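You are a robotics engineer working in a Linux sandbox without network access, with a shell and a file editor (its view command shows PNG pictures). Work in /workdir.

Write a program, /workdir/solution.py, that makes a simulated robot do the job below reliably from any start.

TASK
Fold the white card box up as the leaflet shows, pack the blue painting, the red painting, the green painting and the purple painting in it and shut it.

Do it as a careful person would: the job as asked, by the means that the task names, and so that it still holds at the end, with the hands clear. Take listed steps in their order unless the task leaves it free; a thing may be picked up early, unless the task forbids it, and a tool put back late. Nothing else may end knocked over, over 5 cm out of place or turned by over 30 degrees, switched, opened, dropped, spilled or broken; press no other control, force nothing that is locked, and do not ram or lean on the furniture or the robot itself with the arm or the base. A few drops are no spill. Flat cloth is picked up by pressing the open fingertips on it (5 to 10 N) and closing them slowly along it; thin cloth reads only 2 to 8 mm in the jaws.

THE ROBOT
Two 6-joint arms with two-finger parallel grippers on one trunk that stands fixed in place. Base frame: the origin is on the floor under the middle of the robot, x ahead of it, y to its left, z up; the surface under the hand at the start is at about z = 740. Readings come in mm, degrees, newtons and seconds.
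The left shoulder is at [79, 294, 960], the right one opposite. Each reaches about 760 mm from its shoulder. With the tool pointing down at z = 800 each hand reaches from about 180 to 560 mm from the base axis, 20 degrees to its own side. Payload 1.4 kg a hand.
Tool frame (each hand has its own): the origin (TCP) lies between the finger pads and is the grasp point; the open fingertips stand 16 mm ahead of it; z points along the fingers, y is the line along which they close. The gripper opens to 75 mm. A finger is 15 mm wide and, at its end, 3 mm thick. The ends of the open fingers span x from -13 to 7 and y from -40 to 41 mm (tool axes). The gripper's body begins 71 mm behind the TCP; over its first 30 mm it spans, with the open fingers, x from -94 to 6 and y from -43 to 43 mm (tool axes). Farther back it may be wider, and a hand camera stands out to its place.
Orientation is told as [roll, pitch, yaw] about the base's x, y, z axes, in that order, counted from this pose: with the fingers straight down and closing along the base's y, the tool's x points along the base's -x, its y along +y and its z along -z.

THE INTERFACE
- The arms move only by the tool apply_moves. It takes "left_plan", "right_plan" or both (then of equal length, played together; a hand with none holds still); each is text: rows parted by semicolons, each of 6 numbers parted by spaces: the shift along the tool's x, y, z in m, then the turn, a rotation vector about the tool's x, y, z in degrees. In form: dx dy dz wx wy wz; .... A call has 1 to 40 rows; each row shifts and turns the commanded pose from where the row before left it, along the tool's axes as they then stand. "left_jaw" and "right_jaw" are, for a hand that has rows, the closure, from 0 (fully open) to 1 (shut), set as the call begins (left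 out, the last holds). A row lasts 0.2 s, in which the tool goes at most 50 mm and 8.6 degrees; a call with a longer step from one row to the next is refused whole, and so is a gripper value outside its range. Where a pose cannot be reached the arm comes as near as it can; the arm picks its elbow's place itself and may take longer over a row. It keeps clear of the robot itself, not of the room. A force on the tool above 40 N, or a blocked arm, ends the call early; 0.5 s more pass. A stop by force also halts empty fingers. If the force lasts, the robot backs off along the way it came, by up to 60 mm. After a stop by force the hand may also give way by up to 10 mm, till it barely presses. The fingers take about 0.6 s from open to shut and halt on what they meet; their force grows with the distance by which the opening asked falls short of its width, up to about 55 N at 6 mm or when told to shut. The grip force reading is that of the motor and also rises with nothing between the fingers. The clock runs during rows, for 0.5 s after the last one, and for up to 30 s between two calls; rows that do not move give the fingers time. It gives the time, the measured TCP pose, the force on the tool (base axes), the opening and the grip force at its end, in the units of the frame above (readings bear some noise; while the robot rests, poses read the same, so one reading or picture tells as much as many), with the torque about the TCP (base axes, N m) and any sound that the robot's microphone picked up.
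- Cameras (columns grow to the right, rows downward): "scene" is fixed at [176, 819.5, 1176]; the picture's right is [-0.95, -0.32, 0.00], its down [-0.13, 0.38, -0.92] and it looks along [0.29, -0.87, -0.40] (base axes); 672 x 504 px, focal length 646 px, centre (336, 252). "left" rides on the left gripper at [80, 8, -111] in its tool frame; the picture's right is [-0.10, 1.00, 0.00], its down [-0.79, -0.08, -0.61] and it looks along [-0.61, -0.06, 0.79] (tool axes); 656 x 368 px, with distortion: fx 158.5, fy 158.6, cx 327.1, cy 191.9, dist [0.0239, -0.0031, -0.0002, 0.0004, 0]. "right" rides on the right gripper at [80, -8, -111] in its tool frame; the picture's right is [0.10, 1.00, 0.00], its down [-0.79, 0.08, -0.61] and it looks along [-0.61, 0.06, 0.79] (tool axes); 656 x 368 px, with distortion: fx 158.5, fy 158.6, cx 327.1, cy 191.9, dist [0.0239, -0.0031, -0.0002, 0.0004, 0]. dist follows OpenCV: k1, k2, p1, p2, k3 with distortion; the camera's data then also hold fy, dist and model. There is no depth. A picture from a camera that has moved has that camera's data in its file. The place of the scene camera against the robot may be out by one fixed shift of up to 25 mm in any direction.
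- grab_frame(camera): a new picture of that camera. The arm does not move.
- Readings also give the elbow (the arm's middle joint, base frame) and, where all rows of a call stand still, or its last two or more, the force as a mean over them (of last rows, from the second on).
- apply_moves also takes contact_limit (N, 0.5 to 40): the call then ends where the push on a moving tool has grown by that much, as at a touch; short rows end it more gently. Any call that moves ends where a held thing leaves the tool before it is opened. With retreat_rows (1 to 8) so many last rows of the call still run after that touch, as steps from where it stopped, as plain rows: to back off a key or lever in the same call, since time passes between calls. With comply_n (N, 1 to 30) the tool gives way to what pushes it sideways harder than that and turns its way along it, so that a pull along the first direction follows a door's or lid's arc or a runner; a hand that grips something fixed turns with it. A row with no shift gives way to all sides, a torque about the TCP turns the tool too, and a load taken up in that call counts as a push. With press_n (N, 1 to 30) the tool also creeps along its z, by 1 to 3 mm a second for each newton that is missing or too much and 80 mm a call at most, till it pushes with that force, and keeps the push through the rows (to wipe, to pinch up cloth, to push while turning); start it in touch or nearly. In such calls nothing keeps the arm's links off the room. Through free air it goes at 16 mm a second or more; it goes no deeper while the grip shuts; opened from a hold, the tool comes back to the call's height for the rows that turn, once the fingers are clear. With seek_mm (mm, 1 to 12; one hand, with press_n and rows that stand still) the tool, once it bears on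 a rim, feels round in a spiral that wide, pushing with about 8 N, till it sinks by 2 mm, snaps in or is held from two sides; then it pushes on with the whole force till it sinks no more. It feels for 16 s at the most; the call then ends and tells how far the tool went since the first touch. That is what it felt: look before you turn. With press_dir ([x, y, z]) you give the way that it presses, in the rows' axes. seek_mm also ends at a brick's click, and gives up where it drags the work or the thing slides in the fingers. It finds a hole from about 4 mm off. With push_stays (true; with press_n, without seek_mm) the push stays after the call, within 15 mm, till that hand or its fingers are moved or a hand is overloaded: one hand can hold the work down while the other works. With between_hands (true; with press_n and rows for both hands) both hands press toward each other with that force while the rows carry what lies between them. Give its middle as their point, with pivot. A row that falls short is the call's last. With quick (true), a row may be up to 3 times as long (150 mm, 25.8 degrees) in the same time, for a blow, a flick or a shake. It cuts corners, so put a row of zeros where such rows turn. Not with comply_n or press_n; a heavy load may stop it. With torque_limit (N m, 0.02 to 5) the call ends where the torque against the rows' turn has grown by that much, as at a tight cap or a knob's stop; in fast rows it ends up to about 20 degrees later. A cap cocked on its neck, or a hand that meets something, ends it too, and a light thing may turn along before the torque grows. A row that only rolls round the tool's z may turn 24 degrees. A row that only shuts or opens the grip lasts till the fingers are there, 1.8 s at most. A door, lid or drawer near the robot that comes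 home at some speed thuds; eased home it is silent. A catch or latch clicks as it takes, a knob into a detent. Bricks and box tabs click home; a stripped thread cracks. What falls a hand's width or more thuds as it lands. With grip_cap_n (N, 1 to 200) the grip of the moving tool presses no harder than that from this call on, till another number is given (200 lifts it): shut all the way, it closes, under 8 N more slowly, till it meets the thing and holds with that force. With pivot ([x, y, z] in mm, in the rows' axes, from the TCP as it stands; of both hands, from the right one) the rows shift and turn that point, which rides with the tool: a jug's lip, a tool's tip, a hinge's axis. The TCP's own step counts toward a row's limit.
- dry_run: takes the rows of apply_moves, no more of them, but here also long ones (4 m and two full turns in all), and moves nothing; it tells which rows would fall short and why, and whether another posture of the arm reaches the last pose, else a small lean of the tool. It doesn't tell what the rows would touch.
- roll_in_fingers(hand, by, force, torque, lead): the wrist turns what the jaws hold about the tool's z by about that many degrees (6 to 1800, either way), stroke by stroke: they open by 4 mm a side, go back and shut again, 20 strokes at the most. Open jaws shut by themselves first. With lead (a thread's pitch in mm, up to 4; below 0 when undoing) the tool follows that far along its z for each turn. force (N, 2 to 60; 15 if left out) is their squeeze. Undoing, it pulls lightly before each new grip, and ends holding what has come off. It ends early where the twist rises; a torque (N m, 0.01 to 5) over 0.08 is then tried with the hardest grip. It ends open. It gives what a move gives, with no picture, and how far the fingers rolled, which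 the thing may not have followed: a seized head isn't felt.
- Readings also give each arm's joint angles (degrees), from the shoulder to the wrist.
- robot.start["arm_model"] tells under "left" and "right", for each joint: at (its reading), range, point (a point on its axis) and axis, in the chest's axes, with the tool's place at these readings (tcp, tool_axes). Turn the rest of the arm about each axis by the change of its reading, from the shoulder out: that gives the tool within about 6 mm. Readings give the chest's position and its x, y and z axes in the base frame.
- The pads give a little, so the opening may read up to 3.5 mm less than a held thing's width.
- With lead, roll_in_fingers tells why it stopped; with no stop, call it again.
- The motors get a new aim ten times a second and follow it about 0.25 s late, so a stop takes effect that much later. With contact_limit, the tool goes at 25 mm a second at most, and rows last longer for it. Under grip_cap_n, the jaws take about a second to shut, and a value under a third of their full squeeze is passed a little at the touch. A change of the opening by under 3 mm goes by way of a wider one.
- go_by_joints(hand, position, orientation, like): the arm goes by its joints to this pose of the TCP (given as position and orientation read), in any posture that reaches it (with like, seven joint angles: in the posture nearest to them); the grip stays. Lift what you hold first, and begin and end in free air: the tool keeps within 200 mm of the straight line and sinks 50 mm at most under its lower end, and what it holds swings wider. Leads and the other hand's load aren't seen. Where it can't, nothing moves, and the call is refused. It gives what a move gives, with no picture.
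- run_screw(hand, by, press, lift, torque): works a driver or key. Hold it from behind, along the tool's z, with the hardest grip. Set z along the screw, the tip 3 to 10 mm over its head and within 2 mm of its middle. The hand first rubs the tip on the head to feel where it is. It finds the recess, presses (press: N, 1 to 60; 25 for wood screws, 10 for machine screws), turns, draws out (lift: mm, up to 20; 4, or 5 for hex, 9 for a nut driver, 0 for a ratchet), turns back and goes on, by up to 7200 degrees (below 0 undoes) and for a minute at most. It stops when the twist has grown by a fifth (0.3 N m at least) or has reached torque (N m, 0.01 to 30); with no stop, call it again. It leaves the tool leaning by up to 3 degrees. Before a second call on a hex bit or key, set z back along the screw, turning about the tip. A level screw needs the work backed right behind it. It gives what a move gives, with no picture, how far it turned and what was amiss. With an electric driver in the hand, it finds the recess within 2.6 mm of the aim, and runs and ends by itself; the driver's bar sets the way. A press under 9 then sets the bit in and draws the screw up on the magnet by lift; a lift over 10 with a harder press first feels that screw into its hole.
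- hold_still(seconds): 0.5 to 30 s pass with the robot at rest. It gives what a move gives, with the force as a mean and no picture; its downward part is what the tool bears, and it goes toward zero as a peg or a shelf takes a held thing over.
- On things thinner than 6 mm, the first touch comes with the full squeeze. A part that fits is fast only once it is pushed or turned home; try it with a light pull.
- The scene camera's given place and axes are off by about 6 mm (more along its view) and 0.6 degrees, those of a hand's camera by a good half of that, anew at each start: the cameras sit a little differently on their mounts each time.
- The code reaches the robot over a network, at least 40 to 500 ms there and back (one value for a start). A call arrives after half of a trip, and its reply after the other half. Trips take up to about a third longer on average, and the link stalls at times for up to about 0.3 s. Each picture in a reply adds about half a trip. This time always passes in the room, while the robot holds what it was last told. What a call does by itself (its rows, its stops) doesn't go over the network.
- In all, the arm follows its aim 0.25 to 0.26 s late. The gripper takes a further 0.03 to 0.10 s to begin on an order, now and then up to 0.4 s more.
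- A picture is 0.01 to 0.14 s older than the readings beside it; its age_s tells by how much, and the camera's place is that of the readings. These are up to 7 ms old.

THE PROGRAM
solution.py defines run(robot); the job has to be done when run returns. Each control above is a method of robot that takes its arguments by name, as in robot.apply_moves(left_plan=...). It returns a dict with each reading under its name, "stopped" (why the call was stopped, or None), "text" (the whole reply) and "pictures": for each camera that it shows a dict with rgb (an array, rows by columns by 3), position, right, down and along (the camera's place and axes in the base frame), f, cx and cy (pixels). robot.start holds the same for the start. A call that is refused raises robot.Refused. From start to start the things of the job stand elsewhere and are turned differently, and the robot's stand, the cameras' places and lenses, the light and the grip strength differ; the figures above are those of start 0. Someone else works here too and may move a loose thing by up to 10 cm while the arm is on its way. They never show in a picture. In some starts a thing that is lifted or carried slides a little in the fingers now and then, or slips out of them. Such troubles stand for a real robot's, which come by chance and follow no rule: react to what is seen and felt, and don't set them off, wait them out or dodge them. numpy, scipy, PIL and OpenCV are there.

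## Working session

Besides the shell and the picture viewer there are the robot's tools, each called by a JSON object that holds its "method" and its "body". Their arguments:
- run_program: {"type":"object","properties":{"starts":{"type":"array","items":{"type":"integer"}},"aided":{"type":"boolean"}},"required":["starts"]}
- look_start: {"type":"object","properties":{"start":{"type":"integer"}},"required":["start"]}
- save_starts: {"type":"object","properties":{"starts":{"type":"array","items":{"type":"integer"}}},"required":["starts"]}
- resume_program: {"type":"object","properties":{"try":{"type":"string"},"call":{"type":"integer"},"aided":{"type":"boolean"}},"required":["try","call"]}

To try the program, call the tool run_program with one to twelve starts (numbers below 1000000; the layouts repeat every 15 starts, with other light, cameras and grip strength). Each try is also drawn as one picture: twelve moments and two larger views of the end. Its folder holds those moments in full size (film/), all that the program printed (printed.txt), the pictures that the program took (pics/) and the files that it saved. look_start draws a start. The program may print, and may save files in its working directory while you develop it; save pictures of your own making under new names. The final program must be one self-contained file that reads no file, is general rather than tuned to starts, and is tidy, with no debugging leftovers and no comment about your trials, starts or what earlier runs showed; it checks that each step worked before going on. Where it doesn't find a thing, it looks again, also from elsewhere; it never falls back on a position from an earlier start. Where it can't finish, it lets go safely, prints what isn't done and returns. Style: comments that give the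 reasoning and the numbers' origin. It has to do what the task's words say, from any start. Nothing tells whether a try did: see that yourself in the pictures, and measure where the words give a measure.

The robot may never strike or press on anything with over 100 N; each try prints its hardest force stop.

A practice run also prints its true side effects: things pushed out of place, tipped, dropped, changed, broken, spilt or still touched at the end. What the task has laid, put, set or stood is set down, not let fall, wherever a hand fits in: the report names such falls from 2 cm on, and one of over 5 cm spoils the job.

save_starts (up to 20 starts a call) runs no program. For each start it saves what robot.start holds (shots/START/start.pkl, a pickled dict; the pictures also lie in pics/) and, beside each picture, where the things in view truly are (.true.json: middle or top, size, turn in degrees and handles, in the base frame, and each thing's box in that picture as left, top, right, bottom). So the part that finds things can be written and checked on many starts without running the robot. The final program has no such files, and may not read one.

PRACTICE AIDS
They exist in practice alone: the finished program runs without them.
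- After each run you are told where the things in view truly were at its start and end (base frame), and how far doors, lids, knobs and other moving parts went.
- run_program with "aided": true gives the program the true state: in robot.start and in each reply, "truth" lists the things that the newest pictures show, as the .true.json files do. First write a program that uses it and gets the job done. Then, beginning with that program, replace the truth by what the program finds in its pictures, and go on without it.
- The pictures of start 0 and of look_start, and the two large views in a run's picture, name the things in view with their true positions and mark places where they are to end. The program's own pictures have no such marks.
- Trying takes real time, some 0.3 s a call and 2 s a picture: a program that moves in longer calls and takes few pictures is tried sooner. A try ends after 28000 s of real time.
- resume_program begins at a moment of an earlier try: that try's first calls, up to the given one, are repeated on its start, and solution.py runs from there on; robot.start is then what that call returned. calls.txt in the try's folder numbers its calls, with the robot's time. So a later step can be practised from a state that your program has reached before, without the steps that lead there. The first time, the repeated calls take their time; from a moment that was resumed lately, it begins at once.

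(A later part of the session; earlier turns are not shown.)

```bash
cd /workdir/dev && cat p_fold.py
```

```text
# ---------------------------------------------------------------------------------------------------------- working the card

# The hinge, in a crease's frame.
HINGE = CARD / 2 * Z
# A fingertip is 12 mm wide and 3 mm thick.
TIP_HALF = 6.0


def unit(deg):
    """A direction in a crease's frame: 0 points out along the flat panel, 90 up, and 180 in over the crease."""
    return np.array([np.cos(np.radians(deg)), 0.0, np.sin(np.radians(deg))])


def facing_hand(frame):
    """The hand on whose side a crease's panel lies."""
    return 'left' if frame[1, 0] > 0 else 'right'


class Station:
    """A hand at work across a crease, with places and forces given in the crease's frame.

    The fingers close across the crease. `flip` is the hand's way round, and `pitch` leans it along the crease, which puts one
    corner of each fingertip lowest. `finger` picks the outer fingertip (1), the inner one (-1) or the point between them (0).
    """

    def __init__(self, arm, frame, gap, flip, pitch=0.0):
        self.arm, self.hand, self.frame, self.gap, self.flip, self.pitch = arm, arm.hand, frame, gap, flip, pitch

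    def offset(self, finger):
        return np.array([TIP_HALF * np.clip(self.pitch / 5, -1, 1), (1 if self.flip else -1) * finger * self.gap / 2, 0])

    def pose(self, p, lean=0.0, finger=1):
        """The hand's pose with that fingertip at p and the fingers pointing inward by `lean`."""
        R = rot(Y, lean) @ rot(Z, 90 + 180 * self.flip) @ rot(Y, -self.pitch) @ DOWN
        return self.frame @ tf(R, p - R @ self.offset(finger))

    def at(self, p, lean=0.0, push=(0, 0, 0), finger=1):
        """The waypoint at which that fingertip also exerts a push."""
        T, force = self.pose(p, lean, finger), self.frame[:3, :3] @ push
        return T, np.r_[force, np.cross(ap(self.frame, p) - T[:3, 3], force)]

    def tip(self, finger=1):
        """Where that fingertip is."""
        return ap(inv(self.frame) @ self.arm.pose, self.offset(finger))

    def on_wall(self):
        """The pose for gripping an upright wall low down, with the fingers along it: it stands about 4 degrees short."""
        return self.pose([2, 0, 19.3], 4, 0)


def station(arm, frame, gap, places):
    """The way round, and the least pitch, at which the arm reaches all these (place, lean) or (place, lean, finger)."""
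    def merit(s):
        room = min(arm.room(s.pose(*place)) for place in places)
        return min(room, 10) - 0.1 * abs(s.pitch) + 0.01 * min(room, 40)
    return max((Station(arm, frame, gap, flip, pitch) for flip in (False, True) for pitch in range(-10, 36, 5)), key=merit)


class Folder(Bench):
    """The ways in which the two hands fold panels and move the box.

    A crease is elastic up to about 14 degrees and yields at some 200 N mm. It springs back to about 0.6 of the angle that it was
    bent to, less 8 degrees, so a wall must be pressed nearly flat to stay upright. No fingertip gets under a panel that lies
    flat, so the panel is first cracked: it is held down while the rest of the box is tilted up, which leaves its edge a few
    millimetres off the bench. The box is light, so one hand holds it down while the other works.
    """

    def stance(self, hand, poses, busy, force, coming):
        """The best of these poses for a pressing hand, while the other hand goes through the waypoints `busy`.

        What counts is the least room to the other arm, the stand, the joints' ends and the standing panels, and then how upright
        the hand is. The controller judges by the commanded poses, which lie beyond the true ones by the push, so both count.
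        """
        arm, worker, panels = self.rig[hand], self.rig[other(hand)], self.standing(coming)
        busy = [(worker.joints(T)[0], push) for T, push in map(waypoint, busy)]
        busy = [q for q, _ in busy] + [q + worker.effort(q, push) / STIFFNESS for q, push in busy if push.any()]
        busy = np.vstack([balls(worker.hand, q) for q in busy])
        radii = BALLS[:, 4:] + np.resize(BALLS[:, 4], len(busy))

        def merit(T):
            q, room = arm.joints(T)
            if room < 3:
                return room - 100
            told = q + arm.effort(q, np.r_[-force * Z, 0, 0, 0]) / STIFFNESS
            raised, spare = arm.joints(shifted(T, 70 * Z))
            gaps = [(cdist(balls(hand, j), busy) - radii).min() for j in (q, told, raised)]
            gaps += [trunk_room(hand, told), trunk_room(hand, raised), 2 * hand_room(T, 0, panels) - 7]
            room = min(room, spare, inverse(hand, forward(hand, told)[0])[1])
            return min(*gaps, 3 * room, 25 + 100 * (arm.hardest(T) / force - 1), 45) - 10 * T[2, 2]

        def polished(T):
            # Leant by more than 30 degrees, the fingers would slide on the card.
            for step in (10, 10, 5, 5, 2.5):
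                turned = [nudge(T, np.r_[step * way, 0, 0, 0]) for way in (X, -X, Y, -Y, Z, -Z)]
                T = max([T] + [G for G in turned if G[2, 2] < -0.85], key=merit)
            return T
        T = max(map(polished, sorted(poses, key=merit)[-4:]), key=merit)
        return shifted(T, Z * (TIP_HALF * abs(T[2, 0]) + 3 * abs(T[2, 1])))

    def begin(self, s, path, spots, force=20.0, coming=()):
        """Brings a hand to the start of its path, and presses the other one's shut fingers on one of the spots.

        The joints' friction may add 15 N to the reading, so 20 N is the most that stays clear of the stop at 40 N.
        """
        holder = other(s.hand)
        tilts = [np.eye(3)] + [rot(rot(Z, way + yaw_of(self.B)) @ X, lean) for way in range(0, 360, 45) for lean in (15, 28)]
        turns = [rot(Z, heading(self.B[:3, 3] - arm_base(holder)) + turn) @ DOWN for turn in range(-90, 91, 30)]
        poses = (tf(tilt @ turn, ap(self.B, [*spot, CARD])) for spot in spots for turn in turns for tilt in tilts)
        T = self.stance(holder, poses, path, force, coming)
        self.approach({s.hand: path[0], holder: shifted(T, 60 * Z)}, {s.hand: s.gap, holder: 0})
        down, force = np.r_[-Z, 0, 0, 0], min(force, self.rig[holder].hardest(T))
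        self.rig.move({holder: [shifted(T, 20 * Z), shifted(T, 3 * Z)]}, mm=9)
        self.rig.move({holder: [(T, 2 * down), (T, force * down)]}, mm=3)
        self.held = (holder, T, force * down)

    def work(self, s, path, gap=None, **options):
        """Moves a hand while the holding one leans against half of its sideways push; the bench's friction takes the rest."""
        path = path if isinstance(path, list) else [path]
        (holder, T, push), jaws = self.held, None if gap is None else {s.hand: gap}
        self.rig.press({s.hand: path, holder: [(T, push - np.r_[w[1][:2] / 2, 0, 0, 0, 0]) for w in path]}, jaws, **options)

    def sweep(self, s, place, need, start, end):
        """Pushes a panel round its crease, aiming a short stride ahead of the fingertip and as hard as it takes.

        For the angle a, place(a) gives the tip's place and the hand's lean, and need(a) the expected force. What the tip stays
        short by is added to the push, at the arm's stiffness (N/mm, sideways and upright). Returns the angle reached.
        """
        a, extra, stalls = start, np.zeros(3), 0
        while a < end - 5 and stalls < 4:
            aim = min(end, a + np.interp(a, [10, 70], [13, 20]))
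            p, lean = place(aim)
            T, push = s.at(p, lean, need((a + aim) / 2) + extra)
            self.work(s, (T, s.arm.bearable(s.arm.joints(T)[0], push, stuck=True)), mm=5, deg=4, rest=1)
            tip = s.tip()
            reached = max((b for b in np.arange(start, aim + 40) if (tip - place(b)[0]) @ need(b) >= 0), default=start)
            extra = (0.5 if reached > a + 8 else 0.9) * extra + [0.14, 0, 0.3] * (p - tip) + (reached <= a + 2) * unit(a + 90)
            a, stalls = (reached, 0) if reached > a + 2 else (a, stalls + 1)
        return a

    def crack(self, name, opposite, edge, width, along):
        """Cracks a panel `edge` wide by lifting the edge of the opposite one, whose crease lies `width` away.

        On so long a lever the crease takes about 1 N, which a fingertip bears by friction (0.4) if it is pressed against the
        cut edge with 8 N; much more would buckle the card. The lean keeps the other finger off the card.
        """
        frame, reach, lean, squeeze, top = self.crease(opposite, along), edge + width, 8, 8.0, 33.0
        s = station(self.rig[facing_hand(frame)], frame, 45, [((edge + 10, 0, 0), lean), (reach * unit(top) - width * X, lean)])

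        def arc(a, force=squeeze, out=0.0):
            return s.at((reach + out) * unit(a) - width * X, lean, min(a / 15, 1) * 250 / reach * unit(a + 90) - force * unit(a))
        self.begin(s, [s.pose([edge + 9, 0, 50], lean), arc(0), arc(top)], self.spots(frame, [-width - 0.4 * edge], [0]), 16)
        # The tip is set on the bench beside the card and slid up to it, so that the edge meets the pad and not the very end.
        self.rig.move({s.hand: [s.at([edge + 9, 0, z], lean) for z in (20, 5)]}, mm=9)
        self.rig.move({s.hand: s.at([edge + 9, 0, 0], lean, -2.5 * Z)}, mm=3)
        self.work(s, s.at([edge, 0, 0], lean, -4 * Z - 4 * X), mm=3, rest=1)
        self.work(s, s.at([edge, 0, 0], lean, -4 * Z - squeeze * X), mm=3)
        reached = 0.0
        for share, pace in ((0.06, 3), (0.3, 7), (0.52, 8), (0.75, 8), (1, 8)):
            self.work(s, arc(share * top), mm=pace)
            x, _, z = s.tip() + width * X
            # Once the edge has slipped off, the squeeze swings the soft arm inward.
            if np.hypot(x, z) < reach - 18:
                self.work(s, s.at((x - width, 0, z + 15), lean))
                break
            reached = heading((x, z))
        else:
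            self.work(s, [arc(0.7 * top), arc(0.4 * top), arc(0.35 * top, 0, 3), arc(0.35 * top, 0, 16)])
        self.let_go()
        if reached < 22:
            raise Trouble('the card slipped off the fingertip')
        self.angles[name] = 6.0
        self.cracked.add(name)

    def fold(self, name, edge, strength, end, spots, along=0.0, firm=0.0, upright=5.0):
        """Scoops up a cracked panel `edge` wide, lets it spring back, takes it again near its edge and presses it over to `end`.

        `strength` is the force near the edge that bends the crease, and `firm` what is added for the last 18 degrees, where the
        card's thickness resists. The scooping fingers end `upright` degrees from plumb.
        """
        frame, first = self.crease(name, along), self.angles[name]

        def ramp(a):
            """The panel's edge rides up the finger's pad. The tip stays low, so that it cannot slip over the edge."""
            pad, below = np.clip(a + 3, 58, 90 - upright), np.interp(a, [5, 22, 55], [3, 4.5, edge - 15])
            return HINGE - CARD / 2 * unit(a + 90) + edge * unit(a) - below * unit(max(pad, a)), 90 - pad

        def wedge(a):
            """The push while scooping is mostly level, and so greater than the strength at first."""
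            return np.interp(a, [35, 60], [1.8, 1.1]) * strength * unit(np.interp(a, [15, 35, 84], [152, 166, 176]))

        def place(a):
            """The tip lies on the panel's outer face, about 10 mm from its edge."""
            r = edge - np.interp(a, [100, 130], [11, 9])
            return HINGE - CARD / 2 * unit(a + 90) + r * unit(a), np.interp(a, [95, 140], [22, 31])

        def need(a):
            """The push grows as the crease is bent from its rest; a full push in free air would swing the tip over the edge."""
            bent = np.clip((a - first) / (0.67 * first + 13), 0.1, 1)
            return (bent * strength + np.interp(a, [end - 18, end], [0, firm])) * unit(np.interp(a, [55, 180], [150, 260]))

        def clear_of(a):
            return s.at(place(a)[0] + [10, 0, 40], 22)
        s = station(self.rig[facing_hand(frame)], frame, 30, [((edge + 9, 0, 0), 32), ramp(84), place(end)])
        above = s.pose([edge + 9, 0, 50], 32) if first < 40 else s.pose(place(first)[0] + [14, 0, 40], 22)
        pressing = [s.at(*ramp(84), wedge(84)), s.at(*place(90), need(90)), s.at(*place(end), need(end))]
        self.begin(s, [above, *pressing, clear_of(0.45 * end)], spots)
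        self.expect(**{name: first})
        if first < 40:
            self.rig.move({s.hand: [s.at([edge + 9, 0, z], 32) for z in (20, 5)]}, mm=9)
            self.rig.move({s.hand: s.at([edge + 9, 0, 0.5], 32, -3 * Z)}, mm=3)
            self.work(s, s.at([edge - 3, 0, 0.5], 32, -(strength + 2) * X - 3 * Z), mm=3.5, rest=1)
            reached = self.sweep(s, ramp, wedge, 8, 86)
            if reached < 45:
                raise Trouble('the fingertip did not get under the card')
            first = 0.6 * reached - 6
            self.work(s, [s.at(*ramp(reached - 20), 0.3 * wedge(reached)), s.at(*ramp(first))], mm=6)
        self.work(s, s.at(place(first)[0] + 12 * X - 2 * Z, 22), mm=8)
        reached = self.sweep(s, place, need, first, end)
        if reached > 160:
            self.work(s, s.at(*place(end), need(end)), rest=1)
        self.angles[name] = 0.6 * reached - 7
        # The finger goes back the way it came, to beyond the panel's rest: pushing a crease back would undo its set.
        back = [s.at(*place(a), need(a) * max(0, 3 - k) / 6) for k, a in enumerate(np.arange(reached - 18, 0.45 * reached, -18))]
        self.work(s, back + [s.at(place(0.45 * reached)[0], 22), clear_of(0.45 * reached)], mm=7)
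        self.let_go()

    def tuck(self, name, end):
        """Grips an ear near its end and turns it about its crease to `end`, where it nearly meets its side wall.

        Gripped, it can't catch on the card below, and it doesn't push its wall over as a pushed ear would.
        """
        side, (_, y), axis = PANELS[name][:3]
        frame, first = self.crease(side), self.angles[name]
        way = np.sign(y * frame[:3, 1] @ self.B[:3, 1])
        s = Station(self.rig[facing_hand(frame)], frame, 30, way < 0, 15)
        straight = s.pose([2, way * (abs(y) + (44 if name in EARS else 41)), 23], 4, 0)
        wall = self.B @ frames({side: 86})[side]

        def turned(e):
            return wall @ about(axis, e, [0, y, CARD / 2]) @ inv(wall) @ straight
        # The hand swings into the tray, so the other one holds its far half, or the flat front or back.
        spots = self.spots(frame, [-125, -150], [0, -35 * way]) + self.spots(frame, [-125, -150, -170], way * np.r_[140, -105, -140])
        path = [shifted(turned(first), 45 * Z), *map(turned, np.linspace(first, end, 9)), turned(92) @ tf(None, -50 * Z)]
        self.begin(s, path, spots, 15)
        self.expect(**{name: 0.6 * end - 13})
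        self.rig.move({s.hand: turned(first)}, mm=9)
        self.rig.grip(s.hand, turned(first), 25, CARD)
        self.rig.move({s.hand: [turned(e) for e in np.linspace(first, end, 12)[1:]]}, mm=8, deg=7.5, rest=2)
        self.rig.move({s.hand: [turned(e) for e in np.linspace(end, 92, 6)[1:]]}, mm=8, deg=7.5)
        self.drop_wall(s.hand, turned(92))
        self.let_go()

    def handle(self, moves, hands=HANDS, sides=SIDES, along=0.0):
        """The station at a side wall from which an arm best follows these moves of the box, clear of a raised lid; and its room."""
        lid = self.standing(names=COVER)

        def room(s):
            G = s.on_wall()
            poses = [shifted(G, 50 * Z), *(M @ G for M in moves), shifted(moves[-1] @ G, 50 * Z)]
            return min(*map(s.arm.room, poses), hand_room(G, 0, lid) - 8, hand_room(poses[0], s.gap, lid) - 8)
        options = (Station(self.rig[hand], self.crease(side, along), 36, flip, pitch)
                   for hand, side, flip, pitch in itertools.product(hands, sides, (False, True), (0, 12, 24)))
        s = max(options, key=lambda s: min(room(s), 25) - 0.4 * s.pitch)
        return s, room(s)

    def take_wall(self, s):
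        self.rig.move({s.hand: s.on_wall()}, mm=8)
        self.rig.grip(s.hand, s.on_wall(), 20, CARD)

    def drop_wall(self, hand, G):
        self.rig.move({hand: G}, {hand: 30}, rest=1, grip_cap_n=200)
        self.rig.move({hand: G @ tf(None, -50 * Z)}, mm=12)

    def drawn_in(self, B):
        """This place of the box, drawn back until the card is clear of the leaflet and the racks, which begin at x = 700."""
        far = np.vstack(outlines(placed(B, self.angles)))[:, 0].max()
        return slid(B, (min(0, 682 - far), 0, 0))

    def carry(self, target):
        """Slides the box toward the target by a side wall; only half of a wide turn if no arm reaches all the way."""
        moves = [np.eye(4)] + [self.drawn_in(blend(self.B, target, k / 6)) @ inv(self.B) for k in range(1, 7)]
        s, room = self.handle(moves, along=-25.0 * (self.angles['back'] > 15))
        if room < 5 and abs(wrap(yaw_of(target) - yaw_of(self.B))) > 30:
            self.carry(self.drawn_in(blend(self.B, target, 0.5)))
            return
        self.approach({s.hand: shifted(s.on_wall(), 50 * Z), other(s.hand): PARK[other(s.hand)]}, {s.hand: s.gap})
        self.take_wall(s)
        # The wall is lifted a little, lest the hand press the box on the bench. What the arm still trails by is then made up.
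        path = [shifted(M @ s.on_wall(), 6 * Z) for M in moves]
        self.rig.move({s.hand: path}, deg=3.5)
        self.B, end, aim = target, path[-1], path[-1]
        for _ in range(3):
            if gone(s.arm.pose, end, 100) < 8:
                break
            aim = slid(aim, np.clip(0.8 * np.r_[(end - s.arm.pose)[:2, 3], wrap(yaw_of(end) - yaw_of(s.arm.pose))], -8, 8))
            self.rig.move({s.hand: aim})
        self.B = level_pose(s.arm.pose, inv(target) @ end)
        self.drop_wall(s.hand, shifted(aim, -5 * Z))

    def drag(self, target):
        """Slides the flat blank to the target under a fingertip of each hand. The pads hold card better than the bench does."""
        M, spot, poses = target @ inv(self.B), np.array([-12, 0, CARD]), {}
        for frame in map(self.crease, SIDES):
            s = station(self.rig[facing_hand(frame)], frame, 0, [(spot, 12), (spot + 50 * Z, 12)])
            poses[s.hand] = s.pose(spot, 12)

        def dragged(T):
            way = (M @ T - T)[:3, 3]
            return M @ T, 2 * way / (np.linalg.norm(way) + 5) - 6 * Z
        self.approach({hand: shifted(T, 55 * Z) for hand, T in poses.items()}, dict.fromkeys(HANDS, 0))
        self.rig.move({hand: [shifted(T, 20 * Z), shifted(T, 4 * Z)] for hand, T in poses.items()}, mm=9)
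        self.rig.move({hand: (T, -6 * Z) for hand, T in poses.items()}, mm=3)
        self.rig.move({hand: dragged(T) for hand, T in poses.items()}, mm=7, rest=1)
        self.B = target
        self.rig.move({hand: [M @ T, shifted(M @ T, 60 * Z)] for hand, T in poses.items()})

    def heave(self, name, spots, hand, top):
        """Cracks a panel by holding it flat at one of the spots while a hand turns the tray up to `top` about its crease."""
        frame = self.crease(name)

        def tilt(a):
            return frame @ about(Y, a, HINGE) @ inv(frame)
        moves = [tilt(a) for a in (0, top / 2, top)]
        s = self.handle(moves, [hand], ['sideL'], 20)[0]
        G = s.on_wall()
        lever = np.linalg.norm(ap(inv(frame), G[:3, 3])[[0, 2]])

        def turned(a):
            # The hand bears the crease and the tray's weight, and leans toward the held panel so as not to pull it free.
            M = tilt(a)
            return M @ G, (M[:3, 2] * (260 / lever + 0.4) + M[:3, :3] @ frame[:3, 0]) * min(a / 15, 1)
        self.begin(s, [shifted(G, 50 * Z)] + [M @ G for M in moves], spots)
        self.take_wall(s)
        self.work(s, [turned(share * top) for share in (0.33, 0.67, 1)], mm=8, deg=3, rest=1)
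        self.work(s, [turned(0.67 * top), turned(0.4 * top), waypoint(tilt(0.3 * top) @ G)], mm=8, deg=3)
        # The panel is let go before the tray is set down, or it would be bent flat again.
        self.let_go()
        self.rig.move({hand: G}, mm=6, deg=3)
        self.drop_wall(hand, G)
        self.angles[name] = 0.4 * top - 7
        self.cracked.add(name)
```

```bash
cd /workdir/dev && cat p_lid.py p_job.py
```

```text
# -------------------------------------------------------------------------------------------------- the front wall and the lid

# From the blank: the height of the front and back walls, the width of the front's top, and how far the flat front reaches out.
WALL, RIDGE, FRONT_EDGE = 43.2, 6.5, 91.3


def on_front(front, r=36.0, face=1):
    """A point on the front wall's outer (1) or inner (-1) face, r from its crease."""
    return HINGE + r * unit(front) + face * CARD / 2 * unit(front - 90)


def on_inner(front, bend, r):
    """Where a fingertip touches the inner wall, r from the ridge, when that wall is bent by `bend` against the front."""
    ridge = HINGE + WALL * unit(front) + RIDGE * unit(front + min(bend - 8, 90))
    return ridge + r * unit(front + bend) + np.interp(bend, [60, 120], [4.5, 1.5]) * unit(front + bend - 90)


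def on_lid(wall, lid, r):
    """A point on the outside of the lid, r beyond its crease, in the frame of the back wall's crease."""
    return HINGE + WALL * unit(wall) + r * unit(wall + lid) + CARD / 2 * unit(wall + lid - 90)


def behind(wall):
    """Where shut fingertips touch the back wall's outside, just under its top."""
    return HINGE + (WALL - 4.2) * unit(wall) + np.interp(wall, [40, 80], [6, 4]) * unit(wall - 90)


class Maker(Folder):
    """The work on the rolled front wall and on the lid. Its tables list places along the panels' paths, with the creases' forces."""

    def front_station(self):
        frame = self.crease('front')
        s = station(self.rig[facing_hand(frame)], frame, 30, [((100, 0, 0), 15), ((0, 0, 80), 5), ((45, 0, 15), -15)])
        # A finger widens away from its camera; this shift keeps it in the gap between the two ears.
        s.frame = shifted(frame, 8 * s.pose(np.zeros(3))[:3, 0] * [1, 1, 0])
        return s

    def hold_for_front(self, s, path):
        self.begin(s, path, [(x, y) for x in (-40, 0, 40) for y in (35, 50)])

    def crease_roll(self):
        """Sets the crease at the front wall's top, which is as stiff as the one at its foot and so won't bend by a push alone.

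        The front is scooped upright and taken between the open fingers. The inner fingertip then presses the wall back down
        just below that crease, while the outer finger keeps the part beyond it upright. The other hand stays down.
        """
        s, out = self.front_station(), FRONT_EDGE + 10

        def scooped(a):
            push = min(a / 18, 1) * 2.6 * unit(a + 90) - np.interp(a, [30, 70], [3.5, 0]) * unit(a)
            return s.at(FRONT_EDGE * unit(a) - [2.5, 0, min(10, 4 + a / 2)], np.interp(a, [50, 90], [15, 8]), push)

        def bent(front, lean, force):
            return s.at(on_front(front, 34, -1), lean, force * unit(0.7 * front - 90), -1)
        self.hold_for_front(s, [s.pose([out, 0, 50], 15), s.pose([0, 0, 80], 8), s.pose([15, 0, 58]), s.pose([34, 0, 3], -25, -1),
                                s.pose([-20, 0, 50], 20, -1), s.pose([0, 0, 5])])
        self.expect(front=14, top=44)
        self.rig.move({s.hand: [s.at([out, 0, z], 15) for z in (20, 2)]}, mm=8)
        for angles in ((6,), (18, 30), (42, 54), (66, 78)):
            self.work(s, [scooped(a) for a in angles], mm=6, rest=1)
        s.gap = 16
        self.work(s, s.at([-8, 0, 60], 4, -3 * X, -1), s.gap, mm=6)
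        self.work(s, s.at([-6, 0, 35], 0, -2 * X, -1), mm=6)
        s.gap = 20
        down = (72, -6, 1.5), (60, -12, 4), (45, -16, 8), (30, -20, 11), (15, -24, 13), (0, -25, 15)
        self.work(s, [bent(*step) for step in down], s.gap, mm=4, rest=1)
        s.gap = 40
        away = [s.at([25, 0, 50], 15, finger=-1), s.at([35, 0, 85], 20, finger=-1)]
        self.work(s, [bent(10, -5, 5), bent(25, 5, 0)] + away, s.gap, mm=7)

    def roll_front(self):
        """Raises the front against the ears and sweeps the inner wall over them, with the inner fingertip.

        The outer finger comes down outside and then closes in to back the front wall. An inner wall that is already bent
        sharply would duck under the fingertip, so the front is then raised by the outer finger instead.
        """
        s, front, bend = self.front_station(), self.angles['front'], self.bend
        sharp = bend > 60
        s.gap = 72 if sharp else 48
        first = s.pose(on_front(front) + 16 * X, 52) if sharp else s.pose(on_inner(front, bend, 26) + 18 * X, 20, -1)
        path = [shifted(first, 45 * Z), first, s.pose(on_front(88), 22), s.pose([-20, 0, 5], 0, -1)]
        if self.held:
            self.rig.move({s.hand: path[0]}, {s.hand: s.gap})
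        else:
            self.hold_for_front(s, path)
        self.rig.move({s.hand: first}, mm=9)
        self.rig.heard, self.angles['top'] = '', 47
        self.expect(front=51, inner=bend - 47)
        if sharp:
            for front, s.gap, lean, force in ((62, 72, 50, 1.5), (78, 66, 45, 3.5), (89, 50, 36, 4.5)):
                self.work(s, s.at(on_front(front), lean, -force * X), s.gap, mm=4, rest=1)
            s.gap = 40
        else:
            up = (45, 52, 20, 20, 2, 185), (68, 54, 17, 20, 3.6, 200), (88, 56, 18, 22, 5, 212), (90, 69, 24, 24, 6, 226)
            for front, least, r, lean, force, way in up:
                self.work(s, s.at(on_inner(front, max(bend, least), r), lean, force * unit(way), -1), mm=4, rest=1)
        self.work(s, s.at(on_inner(90, 85, 28), 22, 7 * unit(243), -1), s.gap, mm=4, rest=1)
        s.gap = 40
        for bend, lean, force in ((103, 16, 8), (107, 14, 11), (112, 12, 15), (112, 12, 20)):
            self.work(s, s.at(on_inner(90, bend, 29), lean, force * unit(bend + 152), -1), s.gap, mm=4, rest=1)
            if s.tip(-1)[2] < WALL - 1:
                break
        # How deep the tip got tells how far the inner wall stays bent, should it have to be rolled again.
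        self.bend = np.interp(s.tip(-1)[2], [20, 45], [72, 52])
        self.pinch_front(s, 3 if s.tip(-1)[2] < 32 else force - 5)

    def pinch_front(self, s, press):
        """Sinks the fingers astride the two walls, and shuts them half way down, which folds the inner wall against the ears."""
        s.gap = 32
        self.work(s, [s.at([1.5, 0, z], lean, -press * Z - 2.5 * X) for z, lean in ((31, 6), (25, 0))], s.gap, mm=4, rest=1)
        if s.tip(-1)[2] > WALL - 1.7:
            raise Trouble('the inner wall does not go down')
        s.gap, self.bend = 15, 90
        self.work(s, s.at([1.5, 0, 22], 0, -8 * Z - 2 * X), 0, mm=4, rest=3)
        if s.arm.width < CARD + 2:
            raise Trouble('the inner wall slipped out of the fingers')
        self.seat_front(s)

    def reseat_front(self):
        """Takes a rolled front wall that stands but hasn't clicked, and seats it again."""
        s = self.front_station()
        self.hold_for_front(s, [s.pose([5, 0, 80]), s.pose([1.5, 0, 5])])
        self.expect(front=self.angles['front'], inner=self.angles['inner'])
        self.rig.heard = ''
        self.work(s, [s.at([5, 0, z]) for z in (55, 35)], mm=7)
        self.seat_front(s)

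    def seat_front(self, s):
        """Brings the inner wall's tabs into the floor's slots, which is heard as a click, and presses them home.

        The tabs drag on the floor, so the walls are squeezed at their very foot. That puts the tabs over the slots, but they
        don't sink by themselves: the fingers slide up with a light grip and draw the walls down with a firm one.
        """
        s.gap = 29
        self.work(s, [s.at([1.5, 0, z], 0, -press * Z - X) for z, press in ((20, 7), (5, 5))], s.gap, mm=4, rest=1)
        s.gap = RIDGE + CARD
        self.work(s, s.at([1.5, 0, 6], 0, -X), 0, mm=4, rest=3)
        for height, squeeze in ((16, 9), (19, 8), (22, 8), (25, 7), (25, 6)):
            self.work(s, s.at([1.5, 0, height], 0, 5 * Z), 0, mm=3, rest=2, grip_cap_n=squeeze)
            self.work(s, s.at([1.5, 0, 3], 0, -18 * Z), 0, mm=3, rest=2, grip_cap_n=18)
            if 'click' in self.rig.heard:
                break
        # The push is taken off before the fingers open, or they would strike the floor.
        wall, _, height = s.tip(0)
        self.work(s, s.at([wall, 0, height], 0, -2 * Z, 0))
        self.work(s, s.at([wall, 0, height + 1], finger=0), 22, rest=2, grip_cap_n=200)
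        self.work(s, s.at([wall, 0, 60], finger=0), mm=9)
        # The ridge is pressed level at its inner edge, 8 mm from the crease that resists: that takes nearly 30 N.
        self.work(s, [s.at([wall - 1.5, 0, z], 0, -press * Z, 0) for z, press in ((56, 0), (48, 1), (46, 29))], 2, mm=3, rest=1)
        self.work(s, [s.at([wall - 1.5, 0, z], finger=0) for z in (46, 75)], mm=8)
        self.let_go()
        self.clicked = 'click' in self.rig.heard
        if self.clicked:
            self.unsure = []
            self.angles.update(top=82, inner=98)
            self.expect(front=89.5)

    def raise_back(self):
        """Sets the creases of the back wall and the lid while the tray is empty and can be held down.

        The shut fingers go in under the folded flap and slide down the lid, which bends its crease and lifts the back wall's top
        a little. They then drive along the bench under that top and push the wall upright.
        """
        frame, end = self.crease('back'), 88
        places = [((215, 0, 6), 52), (on_lid(10, 40, 100), 52), ((40, 0, 3), 50), (behind(end), 50)]
        s = station(self.rig[facing_hand(frame)], frame, 0, places)
        self.begin(s, [s.pose([215, 0, 56], 52), s.pose(*places[1]), s.pose(*places[3])], [(0, 0), (0, -10), (0, -20)],
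                   coming=[{'back': a, 'lid': 30} for a in np.linspace(40, end, 7)])
        self.expect(back=self.angles['back'], lid=self.angles['lid'])
        self.rig.move({s.hand: s.pose([215, 0, 8], 52)}, mm=8)
        self.work(s, s.at([180, 0, 7], 52, -1.5 * X), mm=5)
        down = (2, 12, 128, 1), (6, 30, 118, 1.2), (9, 50, 100, 1.4), (10, 62, 80, 1.8), (10, 63, 45, 2.5), (10, 60, 25, 2.5)
        self.work(s, [s.at(on_lid(wall, lid, r), 52, force * unit(wall + lid + 90)) for wall, lid, r, force in down], mm=7)
        self.work(s, [s.at([58, 0, 12], 50, -X), s.at([56, 0, 2], 50, -X - Z)], mm=6, rest=1)
        self.work(s, s.at([42, 0, 2], 50, -4 * X - 2 * Z), mm=3, rest=1)

        def need(a):
            return np.interp(a, [14, 50], [4, 5.5]) * unit(max(140, a + 90))
        self.angles.update(back=0.44 * self.sweep(s, lambda a: (behind(a), 50), need, 5, end), lid=17)
        away = [s.at([70, 0, 25], 52), s.at([130, 0, 45], 52), s.at([150, 0, 90], 45)]
        self.work(s, [s.at(behind(65), 50, 2 * unit(155)), s.at(behind(45), 50)] + away, mm=7)
        self.let_go()

    def shut(self):
        """One hand props the front wall while the other brings the back wall and the lid over; then the first tucks the flap in.

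        The packed tray can't be held down, so nothing pushes upward. The rear hand's upper fingertip pushes the lid near its
        crease, where the push raises the back wall first and the wings pass inside the heels.
        """
        back, front, wall, lid = self.crease('back'), self.crease('front'), self.angles['back'], self.angles['lid']
        # The lower fingertip lies 45 mm below the upper one, and must stay off the bench.
        first, clear = np.maximum(on_lid(wall, lid, 47), 53 * Z), ((200, 0, 110), 52, -1)
        rear = station(self.rig[facing_hand(back)], back, 57,
                       [clear, (first, 52, -1), (on_lid(90, 84, 42), 40, -1), (on_lid(90, 90, 42), 30, -1)])
        fore = station(self.rig[other(rear.hand)], front, 0, [((30, 0, 80), 45), ((4, 0, 28), 45), ((20, 0, 31), 8)])
        self.approach({rear.hand: rear.pose(*clear), fore.hand: fore.pose([30, 0, 80], 45)}, {rear.hand: rear.gap - 2, fore.hand: 0})
        self.expect(back=wall, lid=lid)
        self.rig.move({rear.hand: [rear.pose(first + out * X, 52, -1) for out in (70, 12)],
                       fore.hand: [fore.pose([15, 0, 25], 45), fore.pose([6, 0, 22], 45)]}, mm=9)
        over = [(0.7 * wall + 27, lid + 6, 47, 0.8, 52), (0.35 * wall + 58, lid + 13, 46, 1.6, 50), (90, lid / 2 + 32, 45, 2.7, 46),
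                (90, 58, 44, 3.7, 44), (90, 73, 43, 4.6, 42), (90, 84, 42, 6, 40)]
        for wall, lid, r, force, lean in over:
            p, push = on_lid(wall, lid, r), force * unit(max(180, wall + lid + 80))
            self.rig.press({rear.hand: rear.at(p, lean, push, -1), fore.hand: fore.at([3.5, 0, 22], 45, push[0] * X)}, mm=5, rest=1)
            # This is where the lid would spring back to, should it have to be let go.
            self.angles.update(back=max(self.angles['back'], 0.56 * wall), lid=max(self.angles['lid'], 0.6 * lid))
            # Pressing on would crush a wing that has landed on a wall.
            if rear.tip(-1)[2] > p[2] + 18:
                raise Trouble('the lid does not come down')
        self.rig.press({rear.hand: rear.at(on_lid(90, 84, 42), 40, -7 * Z, -1), fore.hand: fore.at([10, 0, 22], 45)}, mm=4)
        self.rig.press({fore.hand: [fore.at([45, 0, 25], 40), fore.at([36, 0, 29], 8)]}, mm=9)
        self.rig.resync(fore.arm)
        self.tuck_flap(rear, fore)
        self.angles.update(back=88, lid=94, flap=85)

    def tuck_flap(self, rear, fore):
        """The flap has come down outside the front wall. It is pushed in while the lid is let up a little, and then pressed down.

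        The rear hand rolls about its lower fingertip, which backs the box; how far that tip is pushed tells how far the box slid.
        """
        prop = rear.tip()

        def both(x, z, lean, push, lift, press, **options):
            at_flap = fore.at([x - (rear.tip()[0] - CARD / 2), 0, z], lean, push)
            at_back = rear.at(prop, 40 + lift, 0.6 * push[0] * X - press * Z)
            self.rig.press({fore.hand: at_flap, rear.hand: at_back}, mm=4, rest=1, **options)
        inward = [(22, 30, 8, 0, 0, 7), (17, 30, 8, 1.5, 0, 6), (13, 38, 8, 2.5, 3, 4), (7, 48, 9, 3, 6, 3),
                  (-2, 50, 12, 3.5, 8, 2.5), (-10, 50, 15, 4, 9, 2.5), (-12, 50, 16, 4.5, 9, 2.5)]
        for x, z, lean, force, lift, press in inward:
            both(x, z, lean, -force * X, lift, press)
        for lift, press in ((5, 7), (1, 10), (-2, 12)):
            both(-9, 50, 17, Z - 4 * X, lift, press, deg=3)
        self.rig.press({fore.hand: [fore.at([8, 0, 56], 17), fore.at([50, 0, 80], 17)], rear.hand: rear.at(prop, 38, -12 * Z)}, mm=6)
        self.rig.press({rear.hand: rear.at(prop, 36, -13 * Z)}, mm=4, rest=1)
        self.rig.press({rear.hand: rear.at(prop + 3 * X, 40)}, mm=8)
        self.rig.press({rear.hand: [rear.at([20, 0, 60], 40), rear.at([60, 0, 120], 30)]}, mm=8)


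# ------------------------------------------------------------------------------------------------------------------- the job

# Each painting's x and z in the box: two stacks of two, with room for the wings beside them and for the fingers between them.
STACKS = {'blue': (-33, CARD), 'red': (33, CARD), 'green': (-33, CARD + PAINTING[2]), 'purple': (33, CARD + PAINTING[2])}


def work_width(x):
    """How far to each side the card swings at this distance from the robot, on its way between the places where it is worked."""
    return 305 if x < 465 else 330


class Job(Maker, Packer):
    """The steps in the leaflet's order. Each takes the next piece of its work in hand, and returns whether none was left.

    For each step the box is brought to a place (x, y, yaw) at which both arms reach their parts and keep clear of each other.
    """

    def there(self, x, y, yaw, mm=14, deg=6):
        """Whether the box is at this place; if not, it is taken there. The more goes that takes, the less exact it need be."""
        target, ease = flat_pose(x, y, yaw), np.interp(self.tries[x, y, yaw], [1, 4], [1, 2.2])
        if gone(self.B, target, 0) < mm * ease and abs(wrap(yaw_of(self.B) - yaw)) < deg * ease:
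            return True
        self.tries[x, y, yaw] += 1
        if max(self.angles[name] for name in SIDES) > 60:
            self.carry(target)
        else:
            self.drag(target)
        return False

    def short(self, name, good, enough):
        """Whether a crease wants more work. After two goes at it, less will do."""
        return self.angles[name] < (good if self.tries[name] < 2 else enough)

    def find_box(self):
        found = self.B is not None
        if not found:
            self.calibrate()
        return found

    def make_room(self):
        """Sets the paintings that are in the card's way down at the sides, the outermost first."""
        poses = {colour: self.seek(colour) for colour in STACKS}
        near = [colour for colour, P in poses.items() if np.abs(ap(P, CORNERS)[:, 1]).min() < work_width(P[0, 3])]
        if near:
            colour = max(near, key=lambda colour: abs(poses[colour][1, 3]))
            self.shift_painting(colour, self.free_spot(colour))
        return not near

    def free_spot(self, colour):
        """A place just outside the card's way, as other things may stand farther out, with room for the fingers round it."""
        P = self.paintings[colour]
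        others = [Q[:3, 3] for name, Q in self.paintings.items() if name != colour]
        card = np.vstack(outlines(placed(self.B, self.angles)))

        def merit(spot):
            room = min(cdist([spot], others).min() - 100, cdist([spot], card).min() - 75, 0)
            return 10 * room - 0.3 * spot[0] - 0.2 * np.linalg.norm(spot - P[:3, 3])
        spots = (np.array([x, (work_width(x) + 40) * np.sign(P[1, 3]), TABLE]) for x in range(345, 591, 35))
        return tf(None, max(spots, key=merit))

    def raise_pair(self, names, name, edge, width, along, strength, end):
        """The next move in raising two opposite panels: both are cracked, in turn, while they still lie flat; then one is folded."""
        flat = [pair for pair in (names, names[::-1]) if not self.gapes(pair[0]) and self.angles[pair[1]] < 15]
        if flat:
            pair = min(flat, key=self.tries.__getitem__)
            self.tries[pair] += 1
            self.crack(*pair, edge, width, along)
        else:
            # The other hand holds in line with the push, lest the box turn, and clear of the opposite panel when that is up.
            spots = self.spots(self.crease(name, along), np.array([-36, -42, -48]) - width / 2, [0])
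            self.fold(name, edge, strength, end, spots, along, firm=10)
            self.unsure += [(panel,) for panel in names if panel != name and self.angles[panel] > 15]

    def raise_sides(self):
        """The sides are worked where the blank lies, unless that is far from the middle; its lid's end is kept on the bench."""
        low = [name for name in SIDES if self.short(name, 81, 74)]
        place = (400, 0, -90) if yaw_of(self.B) < 0 else (435, 0, 90)
        if low and (any(map(self.gapes, SIDES)) or self.there(*place, 70, 22)):
            name = low[0]
            self.raise_pair(SIDES, name, edge=43.1, width=183, along=0, strength=4.0, end=156 if self.tries[name] else 154)
            # A side that is pressed over lays its ears on the flat card, which bends them backward.
            if self.angles[name] > 60:
                for ear in (ears[SIDES.index(name)] for ears in (EARS, HEELS)):
                    self.angles[ear] = -15.0
                    self.unsure.append((ear,))
        return not low

    def turn_ears(self):
        """The front wall will push the ears square, but the heels must stay so by themselves for the back wall to pass them."""
        low = [(name, end, place) for ear, heel, place in zip(EARS, HEELS, ((432, 55, -138), (432, -55, -42)))
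               for name, end, good, enough in ((ear, 164, 78, 70), (heel, 175, 87, 83)) if self.short(name, good, enough)]
        if low:
            name, end, place = low[0]
            if self.there(*place):
                self.tuck(name, end)
        return not low

    def lock_front(self):
        """The front is locked if it stays upright by itself and has clicked, or has stayed so through three more seatings."""
        upright, place = self.angles['front'] > 82, (385, -50, 5)
        if upright and (self.clicked or self.tries['reseat'] > 2):
            self.angles.update(front=89.5, top=82, inner=98, sideR=89, sideL=89, earR=89.6, earL=89.6)
            self.hidden = ('front', 'top', 'inner', *SIDES, *EARS)
            return True
        if self.clicked:
            # It has sprung open again, so its creases are to be looked at afresh.
            self.clicked, self.angles['top'] = False, 47
            self.expect(front=51, inner=50)
        elif upright:
            if self.there(*place, 25, 10):
                self.tries['reseat'] += 1
                self.reseat_front()
        elif self.angles['top'] > 25:
            if self.held or self.there(*place):
                self.roll_front()
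        elif self.gapes('front'):
            if self.held or self.there(*place):
                self.crease_roll()
        elif self.there(412, 85, -52):
            self.heave('front', [(30, -86), (45, -86)], 'left', 34)
        return False

    def raise_wings(self):
        """The wings must stay upright by themselves to pass inside the side walls, so they are pressed right flat."""
        low = [name for name in WINGS if self.short(name, 86, 80)]
        if low and self.there(310, 0, -90, 20):
            self.raise_pair(WINGS, low[0], edge=35.2, width=174, along=189, strength=4.4, end=174)
        return not low

    def raise_flap(self):
        """The flap is left at about 50 degrees: its spring against the front wall is what keeps the lid shut."""
        low = self.short('flap', 38, 30)
        if low and self.there(430, -180, 18, 20, 8):
            if self.gapes('flap'):
                self.fold('flap', 35.7, 3.6, 100, [(x, 160) for x in (-30, 0, 30)], upright=22)
            else:
                self.heave('flap', [(x, 254) for x in (-30, 0, 30)], 'right', 42)
        return not low

    def crease_back(self):
        low = self.short('back', 28, 20)
        if low and self.there(430, -180, 18, 25, 10):
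            self.raise_back()
        return not low

    def pack(self):
        """The box is packed with its lid away from the robot, where that is in neither hand's way.

        A painting counts as packed once the looks at it and at the box agree that it lies at its place.
        """
        if not self.packed and not self.crease_back():
            return False
        for colour in list(STACKS)[len(self.packed):]:
            x, z = STACKS[colour]
            target = self.B @ tf(rot(Z, 90), [x, 2, z])
            if colour not in self.paintings or gone(self.paintings[colour], target, PAINTING[0] / 2) > 20:
                if self.there(420, 0, -90, 25, 10):
                    self.shift_painting(colour, target)
                return False
            self.packed.append(colour)
        return True

    def close(self):
        """The box is shut if its lid is seen to stay level with the hands off; only the tucked flap holds it so."""
        if self.angles['back'] > 78 and self.angles['back'] + self.angles['lid'] > 174:
            return True
        if self.angles['flap'] > 75:
            # It has sprung open again, so its creases are to be looked at afresh.
            self.expect(back=self.angles['back'], lid=self.angles['lid'])
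            self.expect(flap=52)
        elif self.there(400, -40, 0, 18):
            self.shut()
        return False

    def finish(self, step, goes):
        """Repeats a step until it has nothing left to do, looking at the box after each go."""
        folding, troubled = step not in (self.find_box, self.make_room, self.pack, self.close), False
        for _ in range(goes):
            try:
                if troubled:
                    self.recover()
                    troubled = False
                if (not folding or self.make_room()) and step():
                    return
                if step != self.make_room:
                    self.look()
            except Moved:
                continue
            except Trouble as trouble:
                print('Trying again, as %s.' % trouble)
                troubled = True
        raise Trouble('it did not work in %d goes' % goes)

    def recover(self):
        """Frees the hands and takes stock of the box and the loose paintings."""
        self.back_off()
        if self.B is not None:
            self.look()
            self.notice(set(HUES) - set(self.packed))


def run(robot):
    job = Job(robot)
    # Each step is allowed about three times the goes that it needs when nothing goes wrong.
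    steps = [('find the box', job.find_box, 6), ('move the paintings aside', job.make_room, 15),
             ('fold the side walls up', job.raise_sides, 18), ('turn the ears in', job.turn_ears, 24),
             ('roll the front wall over', job.lock_front, 21), ('fold the wings up', job.raise_wings, 18),
             ('fold the flap up', job.raise_flap, 14), ('crease the back wall', job.crease_back, 8),
             ('pack the paintings', job.pack, 20), ('shut the box', job.close, 12)]
    try:
        while steps:
            job.finish(*steps[0][1:])
            del steps[0]
        print('The box is folded, packed and shut.')
    except (Trouble, robot.Refused) as trouble:
        print('Not done: %s (%s).' % ('; '.join(what for what, _, _ in steps), trouble))
        with contextlib.suppress(robot.Refused):
            job.back_off()
    with contextlib.suppress(Trouble, robot.Refused):
        job.travel(PARK, BOTH_OPEN)
```

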